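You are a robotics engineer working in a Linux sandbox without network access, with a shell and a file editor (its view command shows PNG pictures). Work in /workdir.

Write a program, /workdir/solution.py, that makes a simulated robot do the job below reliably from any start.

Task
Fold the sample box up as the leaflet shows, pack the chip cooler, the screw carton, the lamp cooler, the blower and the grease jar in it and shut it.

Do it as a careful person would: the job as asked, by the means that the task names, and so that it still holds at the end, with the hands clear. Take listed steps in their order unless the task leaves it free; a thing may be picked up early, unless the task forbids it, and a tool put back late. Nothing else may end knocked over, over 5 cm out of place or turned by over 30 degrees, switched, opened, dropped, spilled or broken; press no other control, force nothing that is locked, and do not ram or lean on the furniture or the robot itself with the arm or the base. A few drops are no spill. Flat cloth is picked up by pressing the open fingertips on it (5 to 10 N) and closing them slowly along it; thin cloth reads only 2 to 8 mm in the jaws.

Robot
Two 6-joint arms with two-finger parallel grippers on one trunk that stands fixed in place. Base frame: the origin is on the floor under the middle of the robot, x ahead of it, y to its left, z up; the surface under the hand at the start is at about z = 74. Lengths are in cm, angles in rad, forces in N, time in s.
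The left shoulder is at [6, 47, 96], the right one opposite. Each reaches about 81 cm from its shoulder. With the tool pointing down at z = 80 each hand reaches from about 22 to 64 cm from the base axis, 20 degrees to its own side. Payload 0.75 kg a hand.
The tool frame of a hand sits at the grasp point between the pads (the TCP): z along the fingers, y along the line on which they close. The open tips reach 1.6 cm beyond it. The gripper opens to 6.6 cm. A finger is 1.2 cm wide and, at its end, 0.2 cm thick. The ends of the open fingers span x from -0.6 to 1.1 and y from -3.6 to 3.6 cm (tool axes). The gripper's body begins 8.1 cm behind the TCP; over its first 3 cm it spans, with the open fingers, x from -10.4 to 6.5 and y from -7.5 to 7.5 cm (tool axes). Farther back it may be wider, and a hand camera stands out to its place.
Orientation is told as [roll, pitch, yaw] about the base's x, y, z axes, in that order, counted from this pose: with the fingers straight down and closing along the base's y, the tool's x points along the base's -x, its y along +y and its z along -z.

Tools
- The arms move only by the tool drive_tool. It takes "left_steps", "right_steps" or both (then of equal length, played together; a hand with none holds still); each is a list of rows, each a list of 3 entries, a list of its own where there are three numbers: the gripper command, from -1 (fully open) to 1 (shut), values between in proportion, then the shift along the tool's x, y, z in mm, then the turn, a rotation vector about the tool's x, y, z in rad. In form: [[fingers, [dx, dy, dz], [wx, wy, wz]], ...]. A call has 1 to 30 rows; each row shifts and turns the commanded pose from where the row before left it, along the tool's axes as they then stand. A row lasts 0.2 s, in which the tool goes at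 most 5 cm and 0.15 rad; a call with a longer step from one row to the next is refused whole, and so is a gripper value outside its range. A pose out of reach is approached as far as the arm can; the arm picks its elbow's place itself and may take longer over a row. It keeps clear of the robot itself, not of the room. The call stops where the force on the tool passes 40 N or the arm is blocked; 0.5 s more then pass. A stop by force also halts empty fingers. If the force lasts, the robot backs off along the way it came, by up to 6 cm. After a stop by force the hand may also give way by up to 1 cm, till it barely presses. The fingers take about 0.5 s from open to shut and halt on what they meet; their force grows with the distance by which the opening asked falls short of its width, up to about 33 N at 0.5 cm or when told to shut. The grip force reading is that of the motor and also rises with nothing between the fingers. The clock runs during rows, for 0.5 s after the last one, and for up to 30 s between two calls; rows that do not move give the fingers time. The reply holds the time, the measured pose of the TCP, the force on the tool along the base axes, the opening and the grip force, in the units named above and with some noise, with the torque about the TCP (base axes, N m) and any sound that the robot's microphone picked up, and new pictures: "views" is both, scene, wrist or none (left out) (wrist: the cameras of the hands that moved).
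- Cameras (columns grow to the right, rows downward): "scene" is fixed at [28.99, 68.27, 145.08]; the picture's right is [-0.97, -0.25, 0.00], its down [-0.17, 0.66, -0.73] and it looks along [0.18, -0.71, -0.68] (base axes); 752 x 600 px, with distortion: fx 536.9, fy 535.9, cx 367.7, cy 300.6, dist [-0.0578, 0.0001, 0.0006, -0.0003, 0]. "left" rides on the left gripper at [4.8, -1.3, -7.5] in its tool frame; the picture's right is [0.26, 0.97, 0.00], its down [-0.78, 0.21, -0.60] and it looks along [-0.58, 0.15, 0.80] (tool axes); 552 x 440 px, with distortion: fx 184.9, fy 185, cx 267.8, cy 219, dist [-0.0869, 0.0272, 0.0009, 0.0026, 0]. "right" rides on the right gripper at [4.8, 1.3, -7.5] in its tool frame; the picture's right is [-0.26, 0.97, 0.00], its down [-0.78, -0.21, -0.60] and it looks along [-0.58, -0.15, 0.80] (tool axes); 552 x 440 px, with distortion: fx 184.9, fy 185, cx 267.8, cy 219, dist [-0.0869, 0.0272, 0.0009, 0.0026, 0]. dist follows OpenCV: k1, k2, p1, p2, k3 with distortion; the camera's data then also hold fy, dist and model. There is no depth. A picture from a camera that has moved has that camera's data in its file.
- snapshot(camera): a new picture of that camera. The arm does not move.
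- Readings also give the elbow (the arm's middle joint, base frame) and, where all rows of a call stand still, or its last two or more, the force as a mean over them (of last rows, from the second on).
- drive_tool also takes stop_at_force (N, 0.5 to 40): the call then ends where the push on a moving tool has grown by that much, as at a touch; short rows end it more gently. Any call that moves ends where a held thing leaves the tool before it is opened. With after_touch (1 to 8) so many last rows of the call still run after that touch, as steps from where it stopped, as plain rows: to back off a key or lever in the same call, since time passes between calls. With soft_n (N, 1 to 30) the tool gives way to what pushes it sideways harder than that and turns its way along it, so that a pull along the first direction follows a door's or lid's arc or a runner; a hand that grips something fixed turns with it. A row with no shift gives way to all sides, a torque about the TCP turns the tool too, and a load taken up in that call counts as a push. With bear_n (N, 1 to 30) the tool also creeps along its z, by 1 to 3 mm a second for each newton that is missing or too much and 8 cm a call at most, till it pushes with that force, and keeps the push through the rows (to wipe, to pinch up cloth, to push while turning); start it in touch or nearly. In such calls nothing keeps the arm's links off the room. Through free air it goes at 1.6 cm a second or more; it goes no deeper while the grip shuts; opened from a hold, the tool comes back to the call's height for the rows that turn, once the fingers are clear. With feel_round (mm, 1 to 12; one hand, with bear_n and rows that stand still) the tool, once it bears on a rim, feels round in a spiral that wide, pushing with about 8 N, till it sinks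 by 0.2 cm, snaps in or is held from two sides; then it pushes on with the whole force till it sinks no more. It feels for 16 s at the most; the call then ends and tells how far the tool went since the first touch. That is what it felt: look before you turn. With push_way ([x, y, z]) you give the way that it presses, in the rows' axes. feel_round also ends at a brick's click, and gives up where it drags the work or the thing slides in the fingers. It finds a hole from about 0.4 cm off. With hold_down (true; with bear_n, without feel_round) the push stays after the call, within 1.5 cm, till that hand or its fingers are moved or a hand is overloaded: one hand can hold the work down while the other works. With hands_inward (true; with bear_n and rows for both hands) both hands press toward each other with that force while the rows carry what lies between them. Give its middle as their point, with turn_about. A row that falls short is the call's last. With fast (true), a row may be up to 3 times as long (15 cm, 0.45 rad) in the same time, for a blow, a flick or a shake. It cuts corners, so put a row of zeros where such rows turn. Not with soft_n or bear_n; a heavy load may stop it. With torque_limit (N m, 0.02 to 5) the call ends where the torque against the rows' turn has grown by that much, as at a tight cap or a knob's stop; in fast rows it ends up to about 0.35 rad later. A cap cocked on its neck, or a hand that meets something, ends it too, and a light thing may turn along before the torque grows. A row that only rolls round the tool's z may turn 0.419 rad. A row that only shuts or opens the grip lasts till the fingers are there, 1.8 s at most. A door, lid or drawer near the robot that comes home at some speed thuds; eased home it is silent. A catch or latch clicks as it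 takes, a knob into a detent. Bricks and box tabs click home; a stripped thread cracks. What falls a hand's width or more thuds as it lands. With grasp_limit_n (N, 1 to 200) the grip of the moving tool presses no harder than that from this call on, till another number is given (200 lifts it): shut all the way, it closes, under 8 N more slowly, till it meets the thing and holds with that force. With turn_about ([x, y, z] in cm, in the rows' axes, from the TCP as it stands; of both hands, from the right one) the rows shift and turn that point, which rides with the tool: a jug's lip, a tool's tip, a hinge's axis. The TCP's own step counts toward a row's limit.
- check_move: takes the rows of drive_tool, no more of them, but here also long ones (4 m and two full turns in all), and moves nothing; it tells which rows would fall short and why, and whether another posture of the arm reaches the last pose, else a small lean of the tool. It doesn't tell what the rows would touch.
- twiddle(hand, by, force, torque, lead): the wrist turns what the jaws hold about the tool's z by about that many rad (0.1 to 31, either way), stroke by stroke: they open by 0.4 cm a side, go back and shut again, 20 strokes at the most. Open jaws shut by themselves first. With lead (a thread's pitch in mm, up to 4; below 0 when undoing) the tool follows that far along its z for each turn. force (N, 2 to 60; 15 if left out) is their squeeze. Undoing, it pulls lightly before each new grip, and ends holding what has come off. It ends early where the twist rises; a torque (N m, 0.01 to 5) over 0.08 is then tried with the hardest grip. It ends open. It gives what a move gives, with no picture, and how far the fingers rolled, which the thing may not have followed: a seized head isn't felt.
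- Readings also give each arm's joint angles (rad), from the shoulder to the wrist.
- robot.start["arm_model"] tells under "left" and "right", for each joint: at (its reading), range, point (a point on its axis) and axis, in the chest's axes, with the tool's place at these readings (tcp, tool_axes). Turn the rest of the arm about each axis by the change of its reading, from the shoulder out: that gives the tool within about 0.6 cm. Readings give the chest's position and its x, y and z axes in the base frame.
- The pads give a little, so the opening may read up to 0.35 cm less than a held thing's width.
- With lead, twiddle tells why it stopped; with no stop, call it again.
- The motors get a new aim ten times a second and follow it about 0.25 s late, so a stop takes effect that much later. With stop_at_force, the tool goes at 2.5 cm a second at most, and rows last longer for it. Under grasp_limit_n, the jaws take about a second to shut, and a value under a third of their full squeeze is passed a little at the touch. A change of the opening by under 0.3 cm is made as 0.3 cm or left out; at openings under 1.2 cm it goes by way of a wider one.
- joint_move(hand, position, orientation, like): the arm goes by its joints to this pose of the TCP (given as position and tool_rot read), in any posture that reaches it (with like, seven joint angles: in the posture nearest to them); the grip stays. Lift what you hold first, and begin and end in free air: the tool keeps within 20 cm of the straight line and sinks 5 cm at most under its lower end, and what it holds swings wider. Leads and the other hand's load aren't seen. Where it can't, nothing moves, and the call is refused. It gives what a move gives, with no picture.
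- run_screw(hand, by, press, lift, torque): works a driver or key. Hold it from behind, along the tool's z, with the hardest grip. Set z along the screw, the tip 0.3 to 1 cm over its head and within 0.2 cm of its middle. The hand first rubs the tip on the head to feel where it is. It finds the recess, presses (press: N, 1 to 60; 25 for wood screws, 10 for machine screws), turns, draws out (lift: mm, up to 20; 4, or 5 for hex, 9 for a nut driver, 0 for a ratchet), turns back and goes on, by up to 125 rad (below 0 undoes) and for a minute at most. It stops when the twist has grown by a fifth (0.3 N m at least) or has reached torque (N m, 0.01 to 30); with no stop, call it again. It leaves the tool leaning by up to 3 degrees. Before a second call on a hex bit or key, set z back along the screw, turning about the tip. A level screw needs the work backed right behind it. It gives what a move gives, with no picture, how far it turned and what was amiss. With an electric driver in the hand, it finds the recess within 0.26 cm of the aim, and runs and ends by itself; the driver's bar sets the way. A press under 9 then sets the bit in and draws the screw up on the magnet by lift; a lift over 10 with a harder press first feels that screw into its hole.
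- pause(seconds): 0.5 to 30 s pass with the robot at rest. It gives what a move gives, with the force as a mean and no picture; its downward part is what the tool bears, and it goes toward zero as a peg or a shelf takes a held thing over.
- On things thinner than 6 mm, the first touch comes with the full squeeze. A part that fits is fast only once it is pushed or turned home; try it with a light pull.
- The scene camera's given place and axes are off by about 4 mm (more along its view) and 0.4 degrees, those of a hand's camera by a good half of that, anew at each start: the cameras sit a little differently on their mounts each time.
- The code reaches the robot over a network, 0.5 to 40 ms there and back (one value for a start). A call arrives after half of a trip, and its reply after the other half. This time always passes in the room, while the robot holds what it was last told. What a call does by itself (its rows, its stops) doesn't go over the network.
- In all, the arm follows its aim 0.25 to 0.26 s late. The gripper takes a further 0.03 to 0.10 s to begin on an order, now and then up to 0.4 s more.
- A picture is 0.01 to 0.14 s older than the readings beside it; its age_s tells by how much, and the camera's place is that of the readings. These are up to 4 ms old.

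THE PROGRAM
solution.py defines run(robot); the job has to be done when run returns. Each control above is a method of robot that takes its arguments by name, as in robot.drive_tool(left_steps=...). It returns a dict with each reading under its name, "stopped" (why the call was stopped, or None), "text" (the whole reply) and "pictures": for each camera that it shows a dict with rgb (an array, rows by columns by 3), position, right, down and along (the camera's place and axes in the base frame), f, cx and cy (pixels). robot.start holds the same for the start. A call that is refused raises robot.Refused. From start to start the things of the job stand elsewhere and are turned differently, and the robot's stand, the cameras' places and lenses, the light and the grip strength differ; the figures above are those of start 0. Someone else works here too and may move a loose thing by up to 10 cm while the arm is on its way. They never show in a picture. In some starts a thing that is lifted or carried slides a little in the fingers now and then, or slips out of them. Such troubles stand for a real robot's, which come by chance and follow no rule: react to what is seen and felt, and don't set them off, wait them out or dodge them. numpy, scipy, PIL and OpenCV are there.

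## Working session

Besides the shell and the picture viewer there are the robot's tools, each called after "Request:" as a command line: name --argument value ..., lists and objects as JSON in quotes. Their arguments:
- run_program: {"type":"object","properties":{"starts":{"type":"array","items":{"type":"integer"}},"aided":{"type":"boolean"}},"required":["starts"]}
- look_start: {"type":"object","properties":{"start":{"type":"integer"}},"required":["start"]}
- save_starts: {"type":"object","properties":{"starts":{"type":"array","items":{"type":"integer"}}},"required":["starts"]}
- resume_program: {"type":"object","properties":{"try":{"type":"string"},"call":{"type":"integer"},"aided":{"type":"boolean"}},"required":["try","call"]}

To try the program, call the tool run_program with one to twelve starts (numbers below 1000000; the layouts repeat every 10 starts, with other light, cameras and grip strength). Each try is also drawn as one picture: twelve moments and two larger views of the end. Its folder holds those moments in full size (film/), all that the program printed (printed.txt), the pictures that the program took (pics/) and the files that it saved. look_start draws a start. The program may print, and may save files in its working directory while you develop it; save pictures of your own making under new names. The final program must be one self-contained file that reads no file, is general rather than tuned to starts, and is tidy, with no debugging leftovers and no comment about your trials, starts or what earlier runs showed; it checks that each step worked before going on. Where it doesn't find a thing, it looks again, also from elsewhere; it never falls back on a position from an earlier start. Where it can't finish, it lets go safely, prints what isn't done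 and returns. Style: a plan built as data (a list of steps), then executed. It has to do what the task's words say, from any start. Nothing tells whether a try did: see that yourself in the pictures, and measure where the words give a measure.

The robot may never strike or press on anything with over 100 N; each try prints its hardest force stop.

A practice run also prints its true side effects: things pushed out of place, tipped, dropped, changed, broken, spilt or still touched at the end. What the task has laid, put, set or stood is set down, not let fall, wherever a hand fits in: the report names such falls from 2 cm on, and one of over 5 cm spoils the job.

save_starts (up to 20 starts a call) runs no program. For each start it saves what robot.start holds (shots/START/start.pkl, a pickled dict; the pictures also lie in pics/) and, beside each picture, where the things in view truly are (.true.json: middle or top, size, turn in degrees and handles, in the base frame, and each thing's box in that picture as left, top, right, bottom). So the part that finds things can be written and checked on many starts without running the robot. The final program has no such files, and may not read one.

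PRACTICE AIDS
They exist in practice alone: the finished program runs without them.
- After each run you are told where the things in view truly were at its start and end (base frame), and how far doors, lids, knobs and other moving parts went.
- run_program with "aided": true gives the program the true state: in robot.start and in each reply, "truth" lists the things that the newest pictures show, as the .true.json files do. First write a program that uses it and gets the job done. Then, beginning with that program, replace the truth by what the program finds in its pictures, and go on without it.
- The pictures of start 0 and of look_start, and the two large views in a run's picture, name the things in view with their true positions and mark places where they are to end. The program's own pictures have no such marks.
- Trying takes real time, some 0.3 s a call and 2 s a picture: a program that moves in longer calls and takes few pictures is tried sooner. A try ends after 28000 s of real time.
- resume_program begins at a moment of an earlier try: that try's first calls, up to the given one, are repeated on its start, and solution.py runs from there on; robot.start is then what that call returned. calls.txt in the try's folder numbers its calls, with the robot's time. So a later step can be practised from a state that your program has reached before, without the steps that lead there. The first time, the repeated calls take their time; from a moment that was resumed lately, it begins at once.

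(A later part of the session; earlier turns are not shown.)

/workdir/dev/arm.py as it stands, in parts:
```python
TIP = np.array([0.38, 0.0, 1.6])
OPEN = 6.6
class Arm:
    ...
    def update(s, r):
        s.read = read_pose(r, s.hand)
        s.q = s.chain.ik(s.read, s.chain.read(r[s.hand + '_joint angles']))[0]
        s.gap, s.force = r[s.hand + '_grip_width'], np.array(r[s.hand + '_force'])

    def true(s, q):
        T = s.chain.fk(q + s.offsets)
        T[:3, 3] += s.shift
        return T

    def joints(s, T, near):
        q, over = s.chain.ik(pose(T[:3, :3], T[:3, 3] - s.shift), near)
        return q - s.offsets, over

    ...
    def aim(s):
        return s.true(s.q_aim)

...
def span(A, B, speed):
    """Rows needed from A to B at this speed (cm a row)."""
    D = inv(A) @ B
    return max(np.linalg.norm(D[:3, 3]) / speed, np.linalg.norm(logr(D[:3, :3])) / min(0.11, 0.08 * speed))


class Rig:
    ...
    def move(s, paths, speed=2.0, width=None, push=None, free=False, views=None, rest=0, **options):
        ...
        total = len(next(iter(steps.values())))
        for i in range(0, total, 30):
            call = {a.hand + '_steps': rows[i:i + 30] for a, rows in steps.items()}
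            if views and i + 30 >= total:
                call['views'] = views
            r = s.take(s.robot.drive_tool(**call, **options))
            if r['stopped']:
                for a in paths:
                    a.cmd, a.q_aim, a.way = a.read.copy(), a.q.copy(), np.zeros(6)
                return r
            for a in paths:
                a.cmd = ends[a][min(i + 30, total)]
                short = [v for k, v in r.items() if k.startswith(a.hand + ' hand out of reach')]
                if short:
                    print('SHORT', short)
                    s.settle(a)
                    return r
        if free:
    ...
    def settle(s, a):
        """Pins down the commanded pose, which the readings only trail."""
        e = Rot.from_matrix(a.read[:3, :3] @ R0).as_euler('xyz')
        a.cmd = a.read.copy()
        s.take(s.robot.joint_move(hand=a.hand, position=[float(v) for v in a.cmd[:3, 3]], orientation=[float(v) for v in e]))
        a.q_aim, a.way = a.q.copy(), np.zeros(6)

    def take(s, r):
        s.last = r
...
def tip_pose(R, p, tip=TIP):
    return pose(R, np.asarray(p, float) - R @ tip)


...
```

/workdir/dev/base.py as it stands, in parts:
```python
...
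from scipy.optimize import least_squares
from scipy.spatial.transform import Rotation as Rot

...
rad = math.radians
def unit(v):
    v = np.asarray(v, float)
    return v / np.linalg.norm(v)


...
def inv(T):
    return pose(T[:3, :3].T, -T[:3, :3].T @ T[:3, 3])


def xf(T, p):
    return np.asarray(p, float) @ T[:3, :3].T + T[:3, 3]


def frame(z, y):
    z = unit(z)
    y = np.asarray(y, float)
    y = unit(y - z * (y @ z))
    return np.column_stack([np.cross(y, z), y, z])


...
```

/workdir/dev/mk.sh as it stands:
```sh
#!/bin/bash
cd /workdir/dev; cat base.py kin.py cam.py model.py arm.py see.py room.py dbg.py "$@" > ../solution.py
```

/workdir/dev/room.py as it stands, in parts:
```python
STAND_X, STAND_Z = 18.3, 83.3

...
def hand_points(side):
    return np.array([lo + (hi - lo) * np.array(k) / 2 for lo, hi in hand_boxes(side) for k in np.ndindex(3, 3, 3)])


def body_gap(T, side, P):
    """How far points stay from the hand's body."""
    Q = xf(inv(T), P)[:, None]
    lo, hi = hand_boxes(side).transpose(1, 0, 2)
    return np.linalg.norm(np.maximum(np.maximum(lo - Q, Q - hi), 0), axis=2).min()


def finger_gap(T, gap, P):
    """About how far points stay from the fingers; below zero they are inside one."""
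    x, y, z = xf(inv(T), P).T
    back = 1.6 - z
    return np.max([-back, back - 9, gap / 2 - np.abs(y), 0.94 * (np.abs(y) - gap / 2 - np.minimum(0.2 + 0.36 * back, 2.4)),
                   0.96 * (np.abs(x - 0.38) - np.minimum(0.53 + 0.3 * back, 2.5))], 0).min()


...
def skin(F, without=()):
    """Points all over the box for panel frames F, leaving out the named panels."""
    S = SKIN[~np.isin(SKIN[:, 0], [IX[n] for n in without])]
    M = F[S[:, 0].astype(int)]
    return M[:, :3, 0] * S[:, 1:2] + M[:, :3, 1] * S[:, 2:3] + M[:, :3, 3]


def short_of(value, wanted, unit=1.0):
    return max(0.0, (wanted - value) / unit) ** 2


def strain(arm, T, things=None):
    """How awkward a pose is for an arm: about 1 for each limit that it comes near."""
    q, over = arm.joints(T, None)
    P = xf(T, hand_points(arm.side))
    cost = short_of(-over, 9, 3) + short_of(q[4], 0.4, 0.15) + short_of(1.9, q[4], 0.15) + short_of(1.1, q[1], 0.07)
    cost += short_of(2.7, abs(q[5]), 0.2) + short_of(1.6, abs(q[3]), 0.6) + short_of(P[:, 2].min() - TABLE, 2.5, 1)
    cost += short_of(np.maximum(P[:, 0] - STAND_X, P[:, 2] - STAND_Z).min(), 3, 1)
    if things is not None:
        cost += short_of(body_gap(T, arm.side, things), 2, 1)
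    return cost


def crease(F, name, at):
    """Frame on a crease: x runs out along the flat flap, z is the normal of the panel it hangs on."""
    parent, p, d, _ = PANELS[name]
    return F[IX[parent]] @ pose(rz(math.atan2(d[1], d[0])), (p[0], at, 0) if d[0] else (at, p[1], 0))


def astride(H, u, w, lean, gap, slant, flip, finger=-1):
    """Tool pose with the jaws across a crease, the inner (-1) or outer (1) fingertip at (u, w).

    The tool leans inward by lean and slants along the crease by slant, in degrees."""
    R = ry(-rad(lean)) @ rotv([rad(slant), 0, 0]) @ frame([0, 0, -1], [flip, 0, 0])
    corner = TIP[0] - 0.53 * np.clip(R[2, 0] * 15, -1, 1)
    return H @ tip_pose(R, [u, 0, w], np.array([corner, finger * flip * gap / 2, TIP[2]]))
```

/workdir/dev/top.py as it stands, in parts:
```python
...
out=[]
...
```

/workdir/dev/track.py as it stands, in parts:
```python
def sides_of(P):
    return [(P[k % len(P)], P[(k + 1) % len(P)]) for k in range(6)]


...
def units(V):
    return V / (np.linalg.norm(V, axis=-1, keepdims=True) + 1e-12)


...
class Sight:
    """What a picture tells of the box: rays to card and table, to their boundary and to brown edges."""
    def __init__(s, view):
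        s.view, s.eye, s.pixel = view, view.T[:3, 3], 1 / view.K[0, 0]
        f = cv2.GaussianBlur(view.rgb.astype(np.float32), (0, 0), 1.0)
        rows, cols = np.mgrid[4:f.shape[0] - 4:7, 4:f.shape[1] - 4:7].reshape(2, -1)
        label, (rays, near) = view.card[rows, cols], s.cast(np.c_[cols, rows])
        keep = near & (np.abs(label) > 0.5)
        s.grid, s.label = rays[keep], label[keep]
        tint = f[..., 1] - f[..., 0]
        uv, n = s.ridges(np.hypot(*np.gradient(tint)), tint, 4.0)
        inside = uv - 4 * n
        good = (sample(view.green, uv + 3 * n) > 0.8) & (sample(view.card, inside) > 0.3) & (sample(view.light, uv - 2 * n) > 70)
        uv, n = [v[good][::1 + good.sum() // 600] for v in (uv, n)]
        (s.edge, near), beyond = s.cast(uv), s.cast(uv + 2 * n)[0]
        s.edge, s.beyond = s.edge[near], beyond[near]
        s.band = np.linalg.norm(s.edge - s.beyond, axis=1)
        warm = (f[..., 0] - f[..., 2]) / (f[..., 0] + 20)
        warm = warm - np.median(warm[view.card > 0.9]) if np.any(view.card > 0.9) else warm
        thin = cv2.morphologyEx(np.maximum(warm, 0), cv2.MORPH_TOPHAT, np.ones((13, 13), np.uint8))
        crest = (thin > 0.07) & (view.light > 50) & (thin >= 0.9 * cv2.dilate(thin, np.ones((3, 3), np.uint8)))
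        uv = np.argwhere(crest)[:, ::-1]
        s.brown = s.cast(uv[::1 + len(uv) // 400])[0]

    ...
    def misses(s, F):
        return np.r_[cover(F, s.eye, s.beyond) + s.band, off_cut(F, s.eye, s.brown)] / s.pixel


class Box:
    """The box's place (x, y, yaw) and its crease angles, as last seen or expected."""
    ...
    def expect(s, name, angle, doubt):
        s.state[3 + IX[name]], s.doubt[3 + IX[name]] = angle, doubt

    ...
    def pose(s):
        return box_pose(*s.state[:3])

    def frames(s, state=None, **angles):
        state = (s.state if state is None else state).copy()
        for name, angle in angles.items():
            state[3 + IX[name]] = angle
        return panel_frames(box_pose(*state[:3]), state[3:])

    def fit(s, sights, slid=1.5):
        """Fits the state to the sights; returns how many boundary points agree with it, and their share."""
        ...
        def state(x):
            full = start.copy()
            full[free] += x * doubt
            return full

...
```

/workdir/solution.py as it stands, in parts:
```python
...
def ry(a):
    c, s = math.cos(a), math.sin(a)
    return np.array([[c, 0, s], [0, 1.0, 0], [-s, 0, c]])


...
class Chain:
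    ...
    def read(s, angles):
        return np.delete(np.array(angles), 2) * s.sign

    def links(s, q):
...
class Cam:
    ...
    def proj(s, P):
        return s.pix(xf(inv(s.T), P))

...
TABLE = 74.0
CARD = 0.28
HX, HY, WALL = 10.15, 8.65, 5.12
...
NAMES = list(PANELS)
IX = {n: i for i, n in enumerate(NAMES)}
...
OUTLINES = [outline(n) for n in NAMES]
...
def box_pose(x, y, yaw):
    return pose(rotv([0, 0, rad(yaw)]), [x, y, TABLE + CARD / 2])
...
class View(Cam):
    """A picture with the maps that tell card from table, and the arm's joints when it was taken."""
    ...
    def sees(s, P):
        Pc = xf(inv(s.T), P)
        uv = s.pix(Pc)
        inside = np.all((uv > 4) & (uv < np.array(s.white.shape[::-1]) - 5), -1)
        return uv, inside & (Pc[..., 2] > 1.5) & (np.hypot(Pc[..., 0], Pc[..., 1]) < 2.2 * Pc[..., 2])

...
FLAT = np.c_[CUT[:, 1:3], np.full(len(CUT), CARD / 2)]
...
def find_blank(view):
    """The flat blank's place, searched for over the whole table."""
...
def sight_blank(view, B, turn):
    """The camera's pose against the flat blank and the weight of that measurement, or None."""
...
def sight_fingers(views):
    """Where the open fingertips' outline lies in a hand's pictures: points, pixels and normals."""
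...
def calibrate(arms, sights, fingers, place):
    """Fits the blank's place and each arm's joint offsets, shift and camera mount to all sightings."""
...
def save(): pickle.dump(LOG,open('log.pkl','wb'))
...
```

View /tmp/m.png

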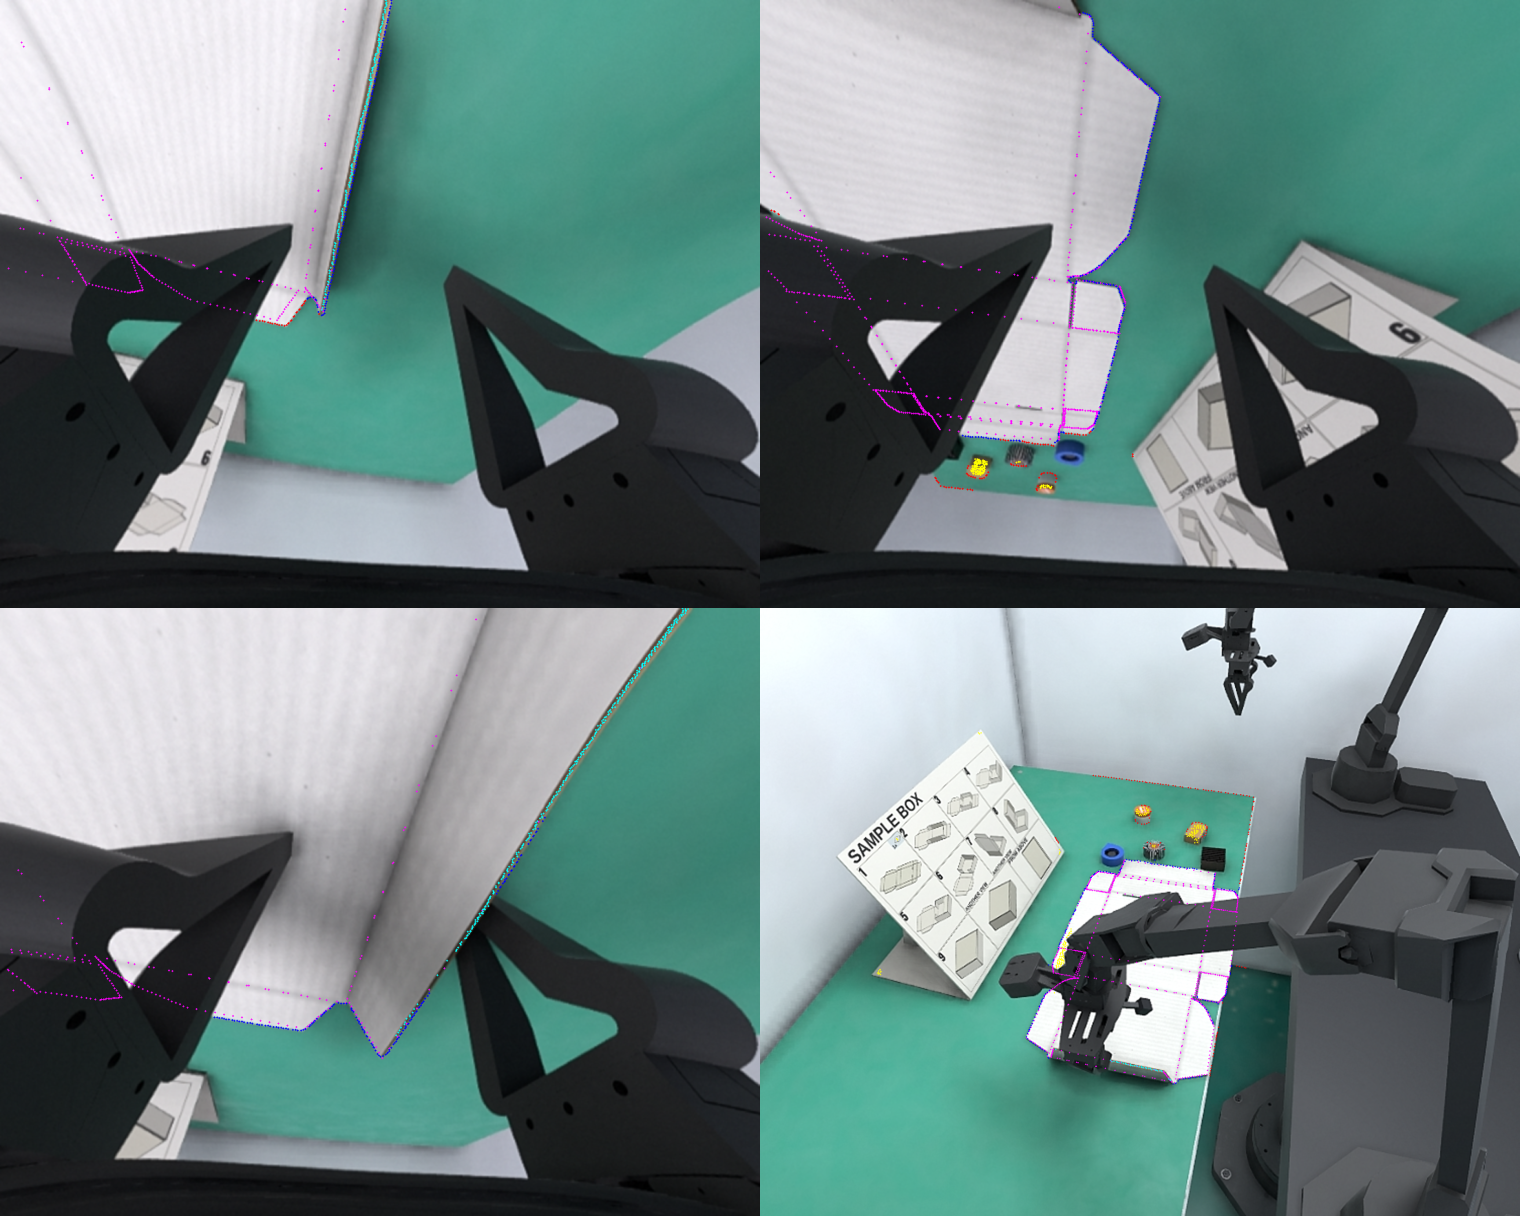

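```bash
cd /workdir/dev; python3 - <<'EOF'
s=open('track.py').read()
s=s.replace("""        warm = warm - np.median(warm[view.card > 0.9]) if np.any(view.card > 0.9) else warm
        thin = cv2.morphologyEx(np.maximum(warm, 0), cv2.MORPH_TOPHAT, np.ones((13, 13), np.uint8))
        crest = (thin > 0.07) & (view.light > 50) &""","""        thin = cv2.morphologyEx(np.maximum(warm, -0.03), cv2.MORPH_TOPHAT, np.ones((13, 13), np.uint8))
        crest = (thin > 0.08) & (view.light > 50) & (view.white < 220) &""")
open('track.py','w').write(s)
s=open('arm.py').read()
s=s.replace("""                    a.cmd, a.q_aim, a.way = a.read.copy(), a.q.copy(), np.zeros(6)
                return r""","""                    a.cmd, a.q_aim, a.way, a.push, a.width = a.read.copy(), a.q.copy(), np.zeros(6), np.zeros(3), a.gap
                return r""")
s=s.replace("""        a.q_aim, a.way = a.q.copy(), np.zeros(6)

    def take""","""        a.q_aim, a.way, a.push = a.q.copy(), np.zeros(6), np.zeros(3)

    def take""")
open('arm.py','w').write(s)
s=open('room.py').read()
s=s.replace('''def crease(F''','''def room_gap(P):
    """How far points stay from the table, the robot's stand and the leaflet."""
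    x, y, z = P.T
    leaflet = np.maximum(np.abs(y) - 23, 0.9 * (LEAFLET_X + 0.4 * (z - TABLE) - x))
    return np.min([z - TABLE, np.maximum(x - STAND_X, z - STAND_Z), leaflet])


def arm_line(arm, q):
    """Points along the forearm and the hand."""
    E, W, T, _ = arm.chain.links(q + arm.offsets)
    return np.vstack([np.linspace(E, W, 8), np.linspace(W, xf(T, [0, 0, -9]), 4)[1:]])


def clearance(arm, q, gap, things, other):
    """The least distance of an arm from the room, the given points and the other arm."""
    T, line = arm.true(q), arm_line(arm, q)
    P = xf(T, np.vstack([hand_points(arm.side), [[0.38, y * gap / 2, 1.6] for y in (-1, 1)]]))
    Q = np.vstack([xf(other.aim, hand_points(other.side)), other.aim[:3, 3]])
    far = arm_line(other, other.q_aim)
    return min(room_gap(P), body_gap(T, arm.side, things), finger_gap(T, gap, things), cdist(line[:8], things).min() - 4,
               body_gap(T, arm.side, Q) - 2, body_gap(T, arm.side, far) - 5, cdist(line, far).min() - 10)


def crease(F''')
s=s.replace("STAND_X, STAND_Z = 18.3, 83.3","STAND_X, STAND_Z, LEAFLET_X = 18.3, 83.3, 66.0")
s=s.replace('''    cost += short_of(2.7, abs(q[5]), 0.2) + short_of(1.6, abs(q[3]), 0.6) + short_of(P[:, 2].min() - TABLE, 2.5, 1)
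    cost += short_of(np.maximum(P[:, 0] - STAND_X, P[:, 2] - STAND_Z).min(), 3, 1)
''','''    cost += short_of(2.7, abs(q[5]), 0.2) + short_of(1.6, abs(q[3]), 0.6) + short_of(room_gap(P), 2.5, 1)
''')
s=s.replace("    return H @ tip_pose(R, [u, 0, w],","    w += 0.2 * max(0.0, -finger * math.sin(rad(lean)))\n    return H @ tip_pose(R, [u, 0, w],")
open('room.py','w').write(s)
s=open('base.py').read()
s=s.replace("from scipy.spatial.transform","from scipy.spatial.distance import cdist\nfrom scipy.spatial.transform")
s+='''

def raised(T, h):
    return pose(T[:3, :3], T[:3, 3] + [0, 0, h])


def backed(T, d):
    return T @ pose(np.eye(3), [0, 0, -d])
'''
open('base.py','w').write(s)
EOF
cat > job.py <<'EOF'
class Failed(Exception):
    pass


class Bench:
    """The robot at its table: getting about, calibrating and keeping track of the box."""

    def __init__(s, robot):
        s.rig = Rig(robot)
        s.left, s.right = s.rig.left, s.rig.right
        s.box, s.scene, s.loose = None, None, np.array([[0, 0, 0.0]])

    def other(s, arm):
        return s.right if arm is s.left else s.left

    def things(s, without=()):
        return np.vstack([skin(s.box.frames(), without), s.loose]) if s.box else s.loose

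    def go(s, arm, goal, width=None, margin=1.5, **options):
        """Takes a hand to a pose through free air, by way of higher poses where the direct way isn't clear."""
        things, start, best = s.things(), arm.aim, (-np.inf, None)
        gaps = {arm.width, arm.width if width is None else width}
        inward = unit(arm.chain.S - start[:3, 3]) * [1, 1, 0]
        for h, back in ((0, 0), (5, 0), (10, 0), (16, 0), (10, 10), (20, 12)):
            via = [pose(T[:3, :3], raised(T, h)[:3, 3] + back * inward) for T in (start, goal)] if h else []
            q = [arm.q_aim] + [arm.joints(T, None)[0] for T in via + [goal]]
            path = []
            for a, b in zip(q, q[1:]):
                n = 1 + int(span(arm.true(a), arm.true(b), 4.0) + 2 * np.abs(b - a).max())
                path += list(np.linspace(a, b, n + 1)[1:])
            room = [min(clearance(arm, c, g, things, s.other(arm)) for g in gaps) for c in path]
            worth = min(room) - min(margin, room[-1] - 0.1, clearance(arm, q[0], arm.width, things, s.other(arm)) - 0.1)
            if worth > best[0]:
                best = worth, path
            if worth >= 0:
                break
        if best[0] < -0.5:
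            note('tight way', round(best[0], 1))
        return s.rig.move({arm: [arm.true(c) for c in best[1]]}, **{'speed': 4.0, 'free': True, 'width': width, **options})

    def park(s, arm, **options):
        return s.go(arm, tip_pose(frame(lean(0, 0), [0, 1, 0]), [33, 44 * arm.side, 96]), **options)

    def view(s, camera):
        """A picture from a hand's camera or the scene's, placed as calibrated."""
        arm = s.rig.arms.get(camera)
        view = View(s.rig.robot.snapshot(camera=camera)['pictures'][camera], arm)
        if arm:
            view.T = arm.now @ view.seat @ arm.mount
        elif s.scene is not None:
            view.T = s.scene
        return view

    def survey_poses(s, arm, count):
        """Easy poses over the blank that differ as much as may be in their joint angles."""
        rng, options = np.random.default_rng(1), []
        for p in rng.uniform([-12, 5 * arm.side - 13, 6, -180, 0, -180], [12, 5 * arm.side + 13 + 8 * (arm.side > 0), 12, 180, 40, 180], (700, 6)):
            T = tip_pose(frame(lean(p[3], p[4]), lean(p[5], 90)), xf(s.box.pose, p[:3]))
            ahead = units(xf(inv(T), xf(s.box.pose, FLAT)) - [4.8, 0, -7.5])
            if strain(arm, T) < 0.4 and np.sum((ahead[:, 2] > 0.6) & (ahead[:, 0] > -0.55)) > 80:
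                options.append((T, arm.joints(T, None)[0] * [3, 3, 3, 1.5, 2, 1]))
        chosen = [options[0]]
        while len(chosen) < count:
            chosen.append(max(options, key=lambda o: min(np.linalg.norm(o[1] - c[1]) for c in chosen)))
        return [T for T, q in sorted(chosen, key=lambda o: o[1][5])]

    def survey(s):
        """Finds the flat blank and, by looking at it from many poses, how the arms differ from their readings."""
        for arm in (s.left, s.right):
            s.rig.settle(arm)
            s.park(arm, width=OPEN)
        for attempt in range(4):
            s.scene, s.box = None, None
            scene = s.view('scene')
            s.box = Box(find_blank(scene))
            first = sight_blank(scene, s.box.pose, 0.005)
            if not first:
                continue
            sights, fingers = [(scene, *first)], []
            for arm in (s.right, s.left):
                views = []
                for T in s.survey_poses(arm, 8):
                    s.go(arm, T, margin=3, rest=1)
                    views.append(s.view(arm.hand))
                    seen = sight_blank(views[-1], s.box.pose, 0.1)
                    sights += [(views[-1], *seen)] if seen else []
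                fingers.append((views[0], sight_fingers(views)))
                s.park(arm)
            last = sight_blank(s.view('scene'), s.box.pose, 0.005)
            still = last and np.abs(xf(last[0] @ inv(first[0]), FLAT) - FLAT)[:, :2].max() < 0.4
            note('survey', [sum(v.arm is a for v, *_ in sights) for a in (s.left, s.right)], still)
            if still and all(sum(v.arm is a for v, *_ in sights) >= 5 for a in (s.left, s.right)):
                s.box = Box(calibrate([s.left, s.right], sights, fingers, s.box.state[:3]))
                s.scene = s.box.pose @ first[0]
                return
        raise Failed('the flat box was not found')

    def look(s, *arms, slid=1.0):
        """Updates the box's place and angles from the scene's camera and those of the given hands."""
        sights = [Sight(s.view(c)) for c in ['scene'] + [a.hand for a in arms]]
        before, tries = (s.box.state.copy(), s.box.doubt.copy()), []
        for doubt, shift in [(slid, (0, 0))] + [(3.0, (x, y)) for x in (0, -6, 6) for y in (0, -6, 6)]:
            s.box.state, s.box.doubt = before[0].copy(), before[1].copy()
            s.box.state[:2] += shift
            count, share = s.box.fit(sights, doubt)
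            tries.append((count, share, s.box.state, s.box.doubt))
            if share > 0.75 and count > 120:
                break
        count, share, s.box.state, s.box.doubt = max(tries, key=lambda t: t[0])
        seen(s, sights, count, share, len(tries))
        return share
EOF
cat > fold.py <<'EOF'
# flap: (its width, the stretch of its crease where the free edge runs straight)
FLAPS = {'near': (WALL, -6.5, 6.5), 'far': (WALL, -6.5, 6.5), 'near_wing': (4.32, 20.0, 26.5), 'far_wing': (4.32, 20.0, 26.5),
         'tuck': (4.3, -6.5, 6.5)}
FLIPS = (1, -1)


def gap_for(width, angle, u, lean):
    """The opening at which jaws astride a crease hold its flap at this angle."""
    a, p = rad(angle), rad(lean)
    along, normal, closing = np.array([[math.cos(a), math.sin(a)], [math.sin(a), -math.cos(a)], [math.cos(p), math.sin(p)]])
    tip = np.array([u, CARD / 2 + 0.2 * max(0.0, closing[1])])
    if angle < 90 + lean:
        return (width * along + CARD / 2 * normal - tip) @ closing
    return (CARD / 2 - tip @ normal) / (closing @ normal)


def bend_for(rest):
    """How far a crease has to be bent so that it springs back to this angle."""
    return 15 + rest / 0.6


class Folder(Bench):
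    def stance(s, arm, name, stations):
        """Where along a crease, and which way round, the jaws best go through these (u, lean, gap) stations."""
        F, (_, lo, hi), things = s.box.frames(), FLAPS[name], s.things([name])

        def cost(at, flip):
            H = crease(F, name, at)
            return sum(strain(arm, astride(H, u, 0.1, lean, gap, 0, flip), things) for u, lean, gap in stations) + \
                0.01 * (at - (lo + hi) / 2) ** 2 + 0.05 * abs(arm.joints(astride(H, 0, 0, 0, OPEN, 0, flip), None)[0][5] - arm.q[5])
        at, flip = min(((at, flip) for at in np.linspace(lo, hi, 7) for flip in FLIPS), key=lambda c: cost(*c))
        note('stance', name, round(at, 1), flip, round(cost(at, flip), 1))
        return at, flip

    def fold_flap(s, name, rest):
        """Bends a flap up, stroke by stroke, until it stays at the wanted angle."""
        arm, width, bend = s.left, FLAPS[name][0], bend_for(rest)
        at, flip = s.stance(arm, name, [(-1.5, -2.5, OPEN), (-1.5, 30, 4), (-4.2, 32, 1.5)][:2 + (rest > 60)])
        for stroke in range(14):
            s.go(arm, astride(crease(s.box.frames(), name, at), -3, 9, 0, OPEN, 0, flip), width=OPEN, rest=1)
            s.look(arm)
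            angle = max(0.0, s.box[name])
            if angle > rest - 3:
                return
            if angle > 50 and bend_for(angle) < bend - 4 and stroke and reached >= bend:
                bend = min(bend + (rest - angle) / 0.6, 174)
            reached = s.stroke(arm, name, crease(s.box.frames(), name, at), flip, angle, bend)
            s.box.expect(name, max(angle, 0.6 * (reached - 15)), 5 if reached < 25 else 15)
        raise Failed(f'the {name} flap does not stay up')

    def stroke(s, arm, name, H, flip, angle, bend):
        """One fingertip pins the card inside the crease, the other takes the flap up by its edge and over."""
        width, move = FLAPS[name][0], s.rig.move
        edge = gap_for(width, angle, 0, 0)
        u = max(edge + 0.4 - OPEN, -1.9 if angle < 20 else -width - 0.1, -4.5)

        def at(lean, gap, w=0.1):
            return {arm: astride(H, u, w, lean, gap, 0, flip)}
        lean, now = -2.5, angle
        move(at(lean, OPEN, 1.0), free=True)
        move(at(lean, OPEN, 0.14), speed=0.4)
        r = move(at(lean, OPEN), push={arm: [0, 0, -19 if angle < 20 else -15]})
        if angle < 20:
            r = move(at(lean, edge - u), width=0, grasp_limit_n=12, rest=3)
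            for lean, now in ((16, 24), (28, 40)):
                if not r['stopped']:
                    r = move(at(lean, arm.gap - 0.1), speed=1.2, push={arm: [0, 0, -19 if lean < 20 else -15]})
                    tell(s, arm, H, flip, 'lift')
                if r['stopped'] or arm.gap < gap_for(width, now + 12, u, lean) - 0.5:
                    now = 20 if lean < 20 else 30
                    break
        else:
            now = max(angle, 40)
        if now >= 40 and not r['stopped']:
            goal = min(bend, float(np.interp(-u, [1.0, 2.0, 3.3, 4.0], [108, 112, 150, 175])))
            leans = np.interp(np.arange(1, 9), [0, 4, 8], [lean, 32, 32])
            first = gap_for(width, now, u, lean)
            gaps = np.minimum(OPEN, np.linspace(first, gap_for(width, goal, u, 32) - 0.1, 9)[1:])
            r = move({arm: [at(p, g)[arm] for p, g in zip(leans, gaps)]}, width=gaps, speed=1.6, grasp_limit_n=200, rest=1)
            tell(s, arm, H, flip, f'over {goal:.0f} u{u:.1f} want gap {gaps[-1]:.2f}')
            lean, now = 32, (now + goal) / 2 if r['stopped'] else goal
        s.let_go(arm, H, flip)
        return now

    def let_go(s, arm, H, flip):
        """Takes the press off, opens the jaws about the inner fingertip and rights the hand."""
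        T = inv(H) @ arm.now
        u, lean = xf(T, [TIP[0], -flip * arm.gap / 2, TIP[2]])[0], math.degrees(math.atan2(T[0, 2], -T[2, 2]))
        s.rig.move({arm: astride(H, u, 0.4, lean, arm.gap, 0, flip)}, push={arm: [0, 0, 0]}, width=arm.width)
        gaps = np.linspace(arm.gap, OPEN, 4)[1:]
        path = [astride(H, u + du, 0.6, lean * k, g, 0, flip) for g, k, du in zip(gaps, (0.9, 0.6, 0.2), (0, 0.2, 0.5))]
        s.rig.move({arm: path + [astride(H, u + 0.8, 6, 0, OPEN, 0, flip)]}, width=list(gaps) + [OPEN] * 3, grasp_limit_n=200, speed=2.5)

    def carry(s, place, handles):
        """Takes the box by a standing flap and draws it over the table to a place."""
        arm = s.left
        for attempt in range(3):
            shift, F = box_pose(*place) @ inv(s.box.pose), s.box.frames()
            if np.abs(s.box.state[:3] - place).max() < 1.5:
                return

            def grip(name, at, flip, F):
                a = rad(s.box[name])
                lean = np.clip(s.box[name] - 90, -25, 10)
                R = ry(-rad(lean)) @ frame([0, 0, -1], [flip, 0, 0])
                return crease(F, name, at) @ tip_pose(R, 1.8 * np.array([math.cos(a), 0, math.sin(a)]))
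            options = [(n, at, flip) for n in handles for at in np.linspace(*FLAPS[n][1:], 5) for flip in FLIPS]
            best = min(options, key=lambda o: strain(arm, grip(*o, F)) + strain(arm, shift @ grip(*o, F)) + 0.002 * (o[1] - np.mean(FLAPS[o[0]][1:])) ** 2)
            s.go(arm, backed(grip(*best, F), 7), width=5.0, rest=1)
            s.look(arm)
            shift, T = box_pose(*place) @ inv(s.box.pose), grip(*best, s.box.frames())
            note('carry', best, round(strain(arm, T), 1), round(strain(arm, shift @ T), 1))
            s.rig.move({arm: T}, speed=1.5)
            s.rig.move({arm: T}, width=[3.0, 1.5, 0.8], grasp_limit_n=200, rest=3)
            s.rig.move({arm: T}, width=0, rest=1)
            s.rig.move({arm: [raised(T, 0.5), raised(shift @ T, 0.5), shift @ T]}, speed=2.0, rest=1)
            s.rig.move({arm: shift @ T}, width=5.0, rest=1)
            s.rig.move({arm: backed(shift @ T, 7)}, rest=1)
            s.box.state[:3] = place
            s.look(arm, slid=2.0)
        if np.abs(s.box.state[:3] - place).max() > 3:
            raise Failed('the box could not be moved to where the hands reach it')
EOF
cat > dbg.py <<'EOF'
import pickle,base64,zlib
TN={'near':'left side','far':'right side','near_front':'left front ear','far_front':'right front ear','near_back':'left back ear','far_back':'right back ear','front':'front wall','rim':'wall top','inner':'inner wall','back':'back wall','lid':'lid','near_wing':'left lid wing','far_wing':'right lid wing','tuck':'lid flap'}
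TQ=np.zeros(15); TB=[0,0,0]; SHOTS=[]; BENCH=[]
def tq(r):
    for t in r.get('truth',[]):
        if t['name']=='sample box': TB[:]=[*t['centre'][:2],t['yaw']]
        for k,v in TN.items():
            if t['name']=='sample box '+v: TQ[IX[k]]=t['now']
    return TQ
SH=dict(zip(NAMES,'B n f nF fF nB fB F R I K L nW fW T'.split()))
def angles(q): return ' '.join(f"{SH[n]}{v:.0f}" for n,v in zip(NAMES,q) if abs(v)>1)
LINES=[]
def note(*a):
    line=f"{BENCH[0].rig.last['time_s']:.0f} "+' '.join(map(str,a)); LINES.append(line)
    if VERBOSE: print(line)
def seen(s,sights,count,share,tries):
    q=tq(s.rig.robot.lasttruth); b=s.box.state
    note(f"look#{len(SHOTS)} {count} {share:.2f}{'' if tries==1 else ' x%d'%tries} {np.round(b[:3],1)} {angles(b[3:])} | d{np.round(b[:3]-TB,1)} {angles(q)}")
    SHOTS.append(dict(state=b.copy(),doubt=s.box.doubt.copy(),truth=(list(TB),q.copy()),views=[dict(png=cv2.imencode('.png',v.view.rgb)[1],T=v.view.T,K=v.view.K,d=v.view.d) for v in sights]))
def tell(s,a,H,flip,tag):
    T=inv(H)@a.now; i,o=[xf(T,[.38,k*flip*a.gap/2,1.6])[::2] for k in(-1,1)]; r=s.rig.last
    note(f"{tag} {np.round(i,1)} {np.round(o,1)} gap{a.gap} g{r[a.hand+'_grip_force']} F{np.round(a.force)}",angles(tq(r)),'STOP' if r['stopped'] else '')
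def where(s,a,tag):
    r=s.rig.last; B=inv(s.box.pose)
    note(f"{tag} {a.hand[0]} tip{np.round(xf(B@a.now,TIP),1)} err{np.round(xf(B@a.now,TIP)-xf(B@a.aim,TIP),1)} gap{a.gap} g{r[a.hand+'_grip_force']} F{np.round(a.force)}",angles(tq(r)),np.round(TB,1),'STOP' if r['stopped'] else '',s.rig.sounds or ''); s.rig.sounds=[]
class Spy:
    def __init__(s,robot): s.robot=robot; s.start=robot.start; s.Refused=robot.Refused; s.lasttruth={}
    def __getattr__(s,k):
        f=getattr(s.robot,k)
        def call(**kw):
            r=f(**kw)
            if 'truth' in r: s.lasttruth=r; tq(r)
            if r.get('stopped'): note('STOP',r['stopped'][:90])
            return r
        return call
def dump(o):
    if isinstance(o,(Arm,Rig,Bench,Box,Chain)): return {'@':type(o).__name__,**{k:dump(v) for k,v in o.__dict__.items() if k not in('robot','last','left','right','arms')}}
    return o
def checkpoint(s,k):
    pickle.dump(dict(step=k,time=s.rig.last['time_s'],bench=dump(s),arms={h:dump(a) for h,a in s.rig.arms.items()},TQ=TQ,TB=TB),open(f'ck{k}.pkl','wb'))
def load(d):
    if isinstance(d,dict) and '@' in d:
        o=object.__new__(Job if d['@']=='Job' else globals()[d['@']]); o.__dict__.update({k:load(v) for k,v in d.items() if k!='@'}); return o
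    return d
def restore(robot,blob):
    c=pickle.loads(zlib.decompress(base64.b64decode(blob))); s=load(c['bench']); g=s.rig
    g.robot,g.last,g.arms=robot,robot.start,{h:load(a) for h,a in c['arms'].items()}
    s.left,s.right=g.left,g.right=g.arms['left'],g.arms['right']; TQ[:]=c['TQ']; TB[:]=c['TB']
    return s,c['step']
def run(robot):
    np.set_printoptions(suppress=True,linewidth=200)
    robot=Spy(robot)
    s,k0=restore(robot,BLOB) if BLOB else (Job(robot),0)
    BENCH[:]=[s]; SHOTS.clear(); LINES.clear()
    try:
        for k,(name,*args) in list(enumerate(PLAN))[k0:UNTIL]:
            note('==',k,name,*args); getattr(s,name)(*args); checkpoint(s,k+1)
    except Failed as e: print('FAILED',e)
    finally:
        pickle.dump(SHOTS,open('shots.pkl','wb')); open('notes.txt','w').write('\n'.join(LINES)+'\n')
EOF
cat > plan.py <<'EOF'
class Job(Folder):
    pass


PLAN = [
    ('survey',),
    ('fold_flap', 'tuck', 50),
    ('carry', (41, 22, 0), ['tuck']),
    ('fold_flap', 'near', 84),
    ('fold_flap', 'far', 84),
    ('fold_flap', 'near_wing', 90),
    ('fold_flap', 'far_wing', 90),
]
EOF
cat > mk.py <<'EOF'
#!/usr/bin/env python3
"""mk.py [until] [run step] [-v]: builds the dev solution, optionally resuming from a checkpoint"""
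import sys,pickle,base64,zlib,glob,os
os.chdir(os.path.dirname(os.path.abspath(__file__)))
a=[x for x in sys.argv[1:] if x!='-v']; blob=None
if len(a)>1:
    d=glob.glob(f'../runs/{a[1]}*')[0]; raw=open(f'{d}/ck{a[2]}.pkl','rb').read(); t=pickle.loads(raw)['time']; blob=base64.b64encode(zlib.compress(raw)).decode()
    c=[l.split() for l in open(d+'/calls.txt') if l[0].isdigit()]
    print('resume',os.path.basename(d),[' '.join(l) for l in c if abs(float(l[1])-t)<.06],t)
parts=[f for f in open('parts.txt').read().split()]
src='\n\n'.join(open(p+'.py').read() for p in parts+['dbg'])
open('../solution.py','w').write(src+f"\nUNTIL={a[0] if a else 99}\nVERBOSE={'-v' in sys.argv}\nBLOB={blob!r}\n")
compile(open('../solution.py').read(),'s','exec')
EOF
echo base kin cam model arm see track room job fold plan > parts.txt; chmod +x mk.py; mkdir -p old; mv e*.py an[0-9].py an1[0-2].py c1.py mk.sh rect.py refine.py top.py old/
cat > off.py <<'EOF'
import os
HERE=os.path.dirname(os.path.abspath(__file__))
for f in open(HERE+'/parts.txt').read().split(): exec(compile(open(HERE+'/'+f+'.py').read(),f+'.py','exec'))
import pickle,time,json,sys,glob
from PIL import Image
np.set_printoptions(linewidth=200,suppress=True,precision=2)
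def note(*a): print(*a)
def draw(sight,F,k=2):
    v=sight.view; im=cv2.resize(v.rgb,None,fx=k,fy=k,interpolation=cv2.INTER_CUBIC)
    def dots(uv,c):
        for p in uv:
            if np.all(np.abs(p)<3000): cv2.circle(im,(int((p[0]+.5)*k),int((p[1]+.5)*k)),1,c,-1)
    for i,P in enumerate(OUTLINES):
        Q=np.array([[*(a+(b-a)*t),0] for a,b in sides_of(P)[:len(P)] for t in np.linspace(0,1,14)]); uv,ok=v.sees(xf(F[i],Q)); dots(uv[ok],(255,0,255))
    m=np.abs(sight.misses(F))<2; n=len(sight.edge)
    e=v.proj(sight.eye+sight.edge*20); dots(e[m[:n]],(0,0,255)); dots(e[~m[:n]],(255,0,0))
    b=v.proj(sight.eye+sight.brown*20); dots(b[m[n:]],(0,255,255)); dots(b[~m[n:]],(255,255,0))
    return im
def sheet(ims,out='/tmp/m.png',cols=2,w=700):
    h=int(w*.8); rows=(len(ims)+cols-1)//cols; M=np.zeros((rows*h,cols*w,3),np.uint8)
    for j,im in enumerate(ims): M[j//cols*h:j//cols*h+h,j%cols*w:j%cols*w+w]=cv2.resize(im,(w,h),interpolation=cv2.INTER_AREA)
    Image.fromarray(M).save(out)
def rundir(r): return glob.glob(f'{HERE}/../runs/{r}*')[0]
def shots(r): return pickle.load(open(rundir(r)+'/shots.pkl','rb'))
def toview(d):
    T,K=d['T'],d['K']
    return View(dict(rgb=cv2.imdecode(d['png'],1),right=T[:3,0],down=T[:3,1],along=T[:3,2],position=T[:3,3],f=K[0,0],fy=K[1,1],cx=K[0,2],cy=K[1,2],dist=d['d']))
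class Fake:
    def __init__(s,k=0): s.start=pickle.load(open(f'{HERE}/../shots/{k}/start.pkl','rb'))
EOF
cat > an14.py <<'EOF'
from off import *
s=Job(Fake()); 
for place in ((41,18,0),(41,22,0),(41,26,0),(41,30,0),(38,22,0),(40,26,10),(40,26,-10),(43,30,0),(40,34,0)):
    s.box=Box(place); out=[]
    note=lambda *a: out.append(a[1:])
    import off; off.note=note
    for n in ('near','far','near_wing','far_wing'): s.stance(s.left,n,[(-1.5,-2.5,OPEN),(-1.5,30,4),(-4.2,32,1.5)])
    print(place,[(o[0],float(o[1]),o[2],float(o[3])) for o in out])
s.box=Box((48,2,-23)); t=time.time(); print([len(s.survey_poses(a,8)) for a in (s.left,s.right)],time.time()-t)
EOF
python3 an14.py
```

```text
(41, 18, 0) [('near', 0.0, 1, 0.1), ('far', 6.5, 1, 0.9), ('near_wing', 21.1, 1, 0.3), ('far_wing', 20.0, 1, 6.0)]
(41, 22, 0) [('near', 0.0, 1, 0.1), ('far', 2.2, 1, 0.6), ('near_wing', 22.2, 1, 0.5), ('far_wing', 20.0, 1, 9.6)]
(41, 26, 0) [('near', 0.0, 1, 0.1), ('far', 0.0, 1, 0.6), ('near_wing', 25.4, 1, 0.4), ('far_wing', 26.5, -1, 9.0)]
(41, 30, 0) [('near', 0.0, 1, 0.1), ('far', -4.3, 1, 0.7), ('near_wing', 25.4, 1, 0.2), ('far_wing', 26.5, -1, 5.5)]
(38, 22, 0) [('near', 0.0, 1, 6.9), ('far', 0.0, 1, 0.1), ('near_wing', 20.0, 1, 5.8), ('far_wing', 20.0, 1, 9.3)]
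(40, 26, 10) [('near', -2.2, -1, 0.2), ('far', 0.0, 1, 0.1), ('near_wing', 20.0, -1, 13.4), ('far_wing', 20.0, 1, 7.4)]
(40, 26, -10) [('near', 2.2, 1, 0.2), ('far', -4.3, 1, 1.5), ('near_wing', 24.3, 1, 0.0), ('far_wing', 26.5, -1, 3.9)]
(43, 30, 0) [('near', 0.0, 1, 0.1), ('far', -2.2, 1, 1.3), ('near_wing', 24.3, 1, 0.1), ('far_wing', 26.5, -1, 5.3)]
(40, 34, 0) [('near', -2.2, 1, 0.7), ('far', -6.5, 1, 1.3), ('near_wing', 25.4, 1, 0.2), ('far_wing', 26.5, -1, 3.0)]
[8, 8] 0.6555004119873047
```

```bash
cd /workdir/dev; cat > an14.py <<'EOF'
from off import *
import off
s=Job(Fake()); res=[]
for x in (40,43,46):
  for y in (10,14,18,22,28):
    for yaw in (-30,-20,-10,0,10):
        place=(x,y,yaw); s.box=Box(place); out=[]
        if room_gap(skin(s.box.frames())+[0,0,5])<3: continue
        off.note=lambda *a: out.append(a[1:])
        s.things=lambda w:None
        for n in ('near','far','near_wing','far_wing'): s.stance(s.left,n,[(-1.5,-2.5,OPEN),(-1.5,30,4),(-4.2,32,1.5)])
        res.append((sum(o[3] for o in out),place,[(float(o[1]),o[2],float(o[3])) for o in out]))
for r in sorted(res)[:10]: print(r[1:])
EOF
python3 an14.py
```

```text
((43, 14, 10), [(2.2, -1, 0.1), (6.5, 1, 1.5), (20.0, -1, 0.7), (20.0, 1, 0.9)])
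((43, 18, 10), [(0.0, -1, 0.1), (6.5, 1, 0.7), (20.0, -1, 0.8), (20.0, 1, 2.2)])
((43, 10, 10), [(4.3, -1, 0.3), (6.5, 1, 3.2), (20.0, -1, 0.7), (20.0, 1, 0.3)])
((40, 28, -10), [(2.2, 1, 0.2), (-6.5, 1, 1.6), (23.2, 1, 0.0), (26.5, -1, 2.9)])
((46, 18, 10), [(2.2, 1, 0.1), (6.5, 1, 2.3), (22.2, 1, 0.1), (20.0, 1, 2.2)])
((40, 10, 0), [(2.2, 1, 0.7), (6.5, 1, 2.8), (22.2, 1, 0.1), (20.0, 1, 1.7)])
((46, 14, 10), [(4.3, 1, 0.3), (6.5, 1, 4.1), (23.2, 1, 0.1), (20.0, 1, 0.9)])
((40, 14, 0), [(0.0, -1, 0.6), (6.5, 1, 1.2), (21.1, 1, 0.3), (20.0, 1, 3.4)])
((40, 28, -20), [(0.0, 1, 0.1), (-6.5, 1, 3.9), (23.2, 1, 0.0), (25.4, -1, 1.7)])
((43, 22, 10), [(0.0, -1, 0.1), (4.3, 1, 0.4), (20.0, -1, 1.0), (20.0, 1, 4.3)])
```

```bash
cd /workdir/dev; cat > plan.py <<'EOF'
class Job(Folder):
    pass


PLAN = [
    ('survey',),
    ('fold_flap', 'tuck', 50),
    ('carry', (43, 11, 8), ['tuck']),
    ('fold_flap', 'near_wing', 90),
    ('fold_flap', 'far_wing', 90),
    ('carry', (42, 20, 5), ['tuck']),
    ('fold_flap', 'near', 84),
    ('fold_flap', 'far', 84),
]
EOF
./mk.py 4 -v
```

```text
(no output)
```

Request:
run_program --starts '[1]' --aided true

```text
start 1: the program ran to its end; ended at 265 s after 177 calls; force stops 3, the hardest at 40 N; side effects: none; picture: runs/026_start1/film.png
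truly, at the start (base frame, cm): sample box middle [42.0, 3.9, 74.1], turned 13.0 degrees; chip cooler middle [36.5, -21.9, 75.2], turned -65.0 degrees; sample box inside top [42.0, 4.0, 74.3], turned 13.0 degrees; screw carton middle [42.6, -34.2, 75.1], turned -107.0 degrees; lamp cooler middle [46.3, -25.4, 75.2], turned -98.0 degrees; blower middle [60.3, -19.6, 75.0], turned -125.0 degrees; grease jar middle [57.0, -35.9, 75.4], turned -105.0 degrees; sample box left side middle [29.6, 1.0, 74.1], turned to 0.0 degrees (shut 90.0, open 0.0); sample box left back ear middle [27.1, 11.9, 74.1], turned to 0.0 degrees (shut 90.0, open 0.0); sample box left front ear middle [32.1, -9.9, 74.1], turned to -0.0 degrees (shut 90.0, open 0.0); sample box back wall middle [39.5, 14.8, 74.1], turned to -0.0 degrees (shut 90.0, open 0.0); sample box front wall middle [44.5, -7.1, 74.1], turned to -0.0 degrees (shut 90.0, open 0.0); sample box wall top middle [45.2, -9.9, 74.1], turned to -0.0 degrees (shut 90.0, open 0.0); sample box left lid wing middle [25.6, 23.0, 74.1], turned to 0.0 degrees (shut 90.0, open 0.0); sample box inner wall middle [45.8, -12.6, 74.1], turned to -0.0 degrees (shut 90.0, open 0.0); sample box lid middle [37.1, 25.3, 74.1], turned to -0.0 degrees (shut 90.0, open 0.0)
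truly, at the end (base frame, cm): sample box middle [47.4, 9.1, 74.2], turned 0.0 degrees; chip cooler middle [36.2, -24.3, 75.2], turned -95.0 degrees; sample box inside top [47.4, 9.3, 74.3], turned 0.0 degrees; screw carton middle [42.6, -34.2, 75.1], turned -107.0 degrees; lamp cooler middle [46.3, -25.4, 75.2], turned -98.0 degrees; blower middle [60.7, -19.8, 75.0], turned -120.0 degrees; grease jar middle [57.0, -35.9, 75.4], turned -105.0 degrees; sample box left lid wing middle [37.9, 31.4, 76.1], turned to 92.3 degrees (shut 90.0, open 0.0); sample box left back ear middle [34.7, 20.3, 74.2], turned to 0.0 degrees (shut 90.0, open 0.0); sample box lid middle [47.5, 31.0, 74.1], turned to 0.0 degrees (shut 90.0, open 0.0); sample box back wall middle [47.4, 20.3, 74.2], turned to -0.0 degrees (shut 90.0, open 0.0); sample box lid flap middle [47.5, 40.6, 75.8], turned to 49.1 degrees (shut 90.0, open 0.0); sample box left side middle [34.7, 9.2, 74.2], turned to 0.0 degrees (shut 90.0, open 0.0); sample box right lid wing middle [59.2, 31.3, 74.2], turned to 0.2 degrees (shut 90.0, open 0.0); sample box right back ear middle [60.1, 20.2, 74.2], turned to 0.0 degrees (shut 90.0, open 0.0); sample box right side middle [60.1, 9.1, 74.2], turned to 0.2 degrees (shut 90.0, open 0.0)
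truly, parts that move: sample box left side turns from 90 (shut) to 0 (open) degrees: 0 at the start, 0 to 0 on the way, 0 at the end; sample box left back ear turns from 90 (shut) to 0 (open) degrees: 0 at the start, 0 to 0.1 on the way, 0 at the end; sample box left front ear turns from 90 (shut) to 0 (open) degrees: -0 at the start, -0 to -0 on the way, 0 at the end; sample box back wall turns from 90 (shut) to 0 (open) degrees: -0 at the start, -0.1 to -0 on the way, -0 at the end; sample box front wall turns from 90 (shut) to 0 (open) degrees: -0 at the start, -0 to -0 on the way, -0 at the end; sample box wall top turns from 90 (shut) to 0 (open) degrees: -0 at the start, -0 to -0 on the way, -0 at the end; sample box left lid wing turns from 90 (shut) to 0 (open) degrees: 0 at the start, 0 to 170 on the way, 92.3 at the end; sample box inner wall turns from 90 (shut) to 0 (open) degrees: -0 at the start, -0 to -0 on the way, 0 at the end
3  0.1  0.2] T16
131 lift [-1.7  0.1] [3.4 1.4] gap5.24 g12.0 F[-6. 13. 24.] T41 
135 look#2 371 0.90 [42.   3.  13.3] T18 | d[-0.4  0.1  0.3] T17
142 lift [-1.8  0.1] [3.3 1.4] gap5.34 g10.0 F[-6. 14. 24.] T42 
145 look#3 372 0.90 [42.4  2.  13.5] T19 | d[-0.4  0.1  0.5] T18
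152 lift [-1.7  0.1] [3.3 1.4] gap5.11 g12.8 F[-4. 14. 23.] T42 
156 look#4 367 0.90 [42.8  0.9 13.7] T20 | d[-0.3  0.1 -0.3] T19
160 STOP stopped in row 11 (left hand): the force on the tool passed its limit at 40 N (the reading
162 over 98 u-2.1 want gap 3.42 [-1.2  0.3] [2.3 2.4] gap4.1 g0.0 F[ 3. -0. -1.] T26 STOP
166 look#5 363 0.89 [42.9  0.4 13.9] T26 | d[-0.3  0.1 -0.1] T26
173 over 98 u-2.3 want gap 3.56 [-2.9  0.2] [0.1 1.9] gap3.44 g0.0 F[-8. 14. 17.] T99 
177 look#6 327 0.86 [43.9 -2.2 13.5] T49 | d[-0.3  0.1  0.5] T49
177 == 2 carry (43, 11, 8) ['tuck']
179 look#7 372 0.88 [43.9 -2.3 13.4] T48 | d[-0.3  0.   0.4] T49
179 carry ('tuck', np.float64(0.0), 1) 0.0 0.0
189 look#8 330 0.94 [42.6 10.6  7.7] T47 | d[-0.3  0.  -0.3] T49
189 == 3 fold_flap near_wing 90
189 stance near_wing 20.0 -1 0.2
194 look#9 477 0.93 [42.6 10.6  7.7] T49 | d[-0.3 -0.  -0.3] T49
201 lift [-1.5  0.1] [3.9 1.6] gap5.59 g12.8 F[-19.   4.  20.] nW26 T49 
202 lift [-1.6  0.2] [1.7 1.8] gap3.69 g0.1 F[-10.   2.   7.] nW14 T49 
207 look#10 478 0.92 [42.9 10.5  6.6] nW15 T49 | d[-0.3  0.  -0.4] nW14 T49
213 lift [-1.8  0.1] [3.6 1.6] gap5.59 g11.8 F[-15.   5.  21.] nW40 T49 
215 lift [-1.3  0.2] [2.1 1.9] gap3.84 g12.0 F[-12.   2.  15.] nW46 T49 
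220 look#11 473 0.78 [44.4 10.3  5.6] nW24 T49 | d[-0.4  0.1 -0.4] nW24 T49
224 STOP stopped in row 12 (left hand): the force on the tool passed its limit at 40 N (the reading
226 over 118 u-2.2 want gap 2.10 [-1.7  0.7] [0.8 2.2] gap2.89 g12.9 F[ 5. -3.  6.] nW64 T49 STOP
231 look#12 504 0.93 [45.9 10.   3.6] nW28 T49 | d[-0.4  0.  -0.4] nW29 T49
238 over 122 u-2.3 want gap 1.91 [-1.8  0.1] [-0.4  1. ] gap1.63 g0.1 F[-25.   5.  26.] nW119 T49 
242 look#13 454 0.95 [46.9  9.5  1. ] nW59 T49 | d[-0.3  0.1  0. ] nW59 T49
246 STOP stopped in row 13 (left hand): the force on the tool passed its limit at 40 N (the reading
249 over 165 u-3.9 want gap 1.13 [-3.6  0.2] [-2.1  1.2] gap1.79 g0.0 F[ 3. -3.  7.] nW154 T49 STOP
254 look#14 449 0.87 [47.1  9.1 -0.2] nW84 T49 | d[-0.3  0.  -0.2] nW85 T49
261 over 165 u-4.4 want gap 1.33 [-4.1  0.1] [-3.2  0.6] gap0.97 g0.0 F[-27.   5.  24.] nW170 T49 
265 look#15 478 0.94 [47.1  9.1 -0.1] nW92 T49 | d[-0.3  0.  -0.1] nW92 T49
```

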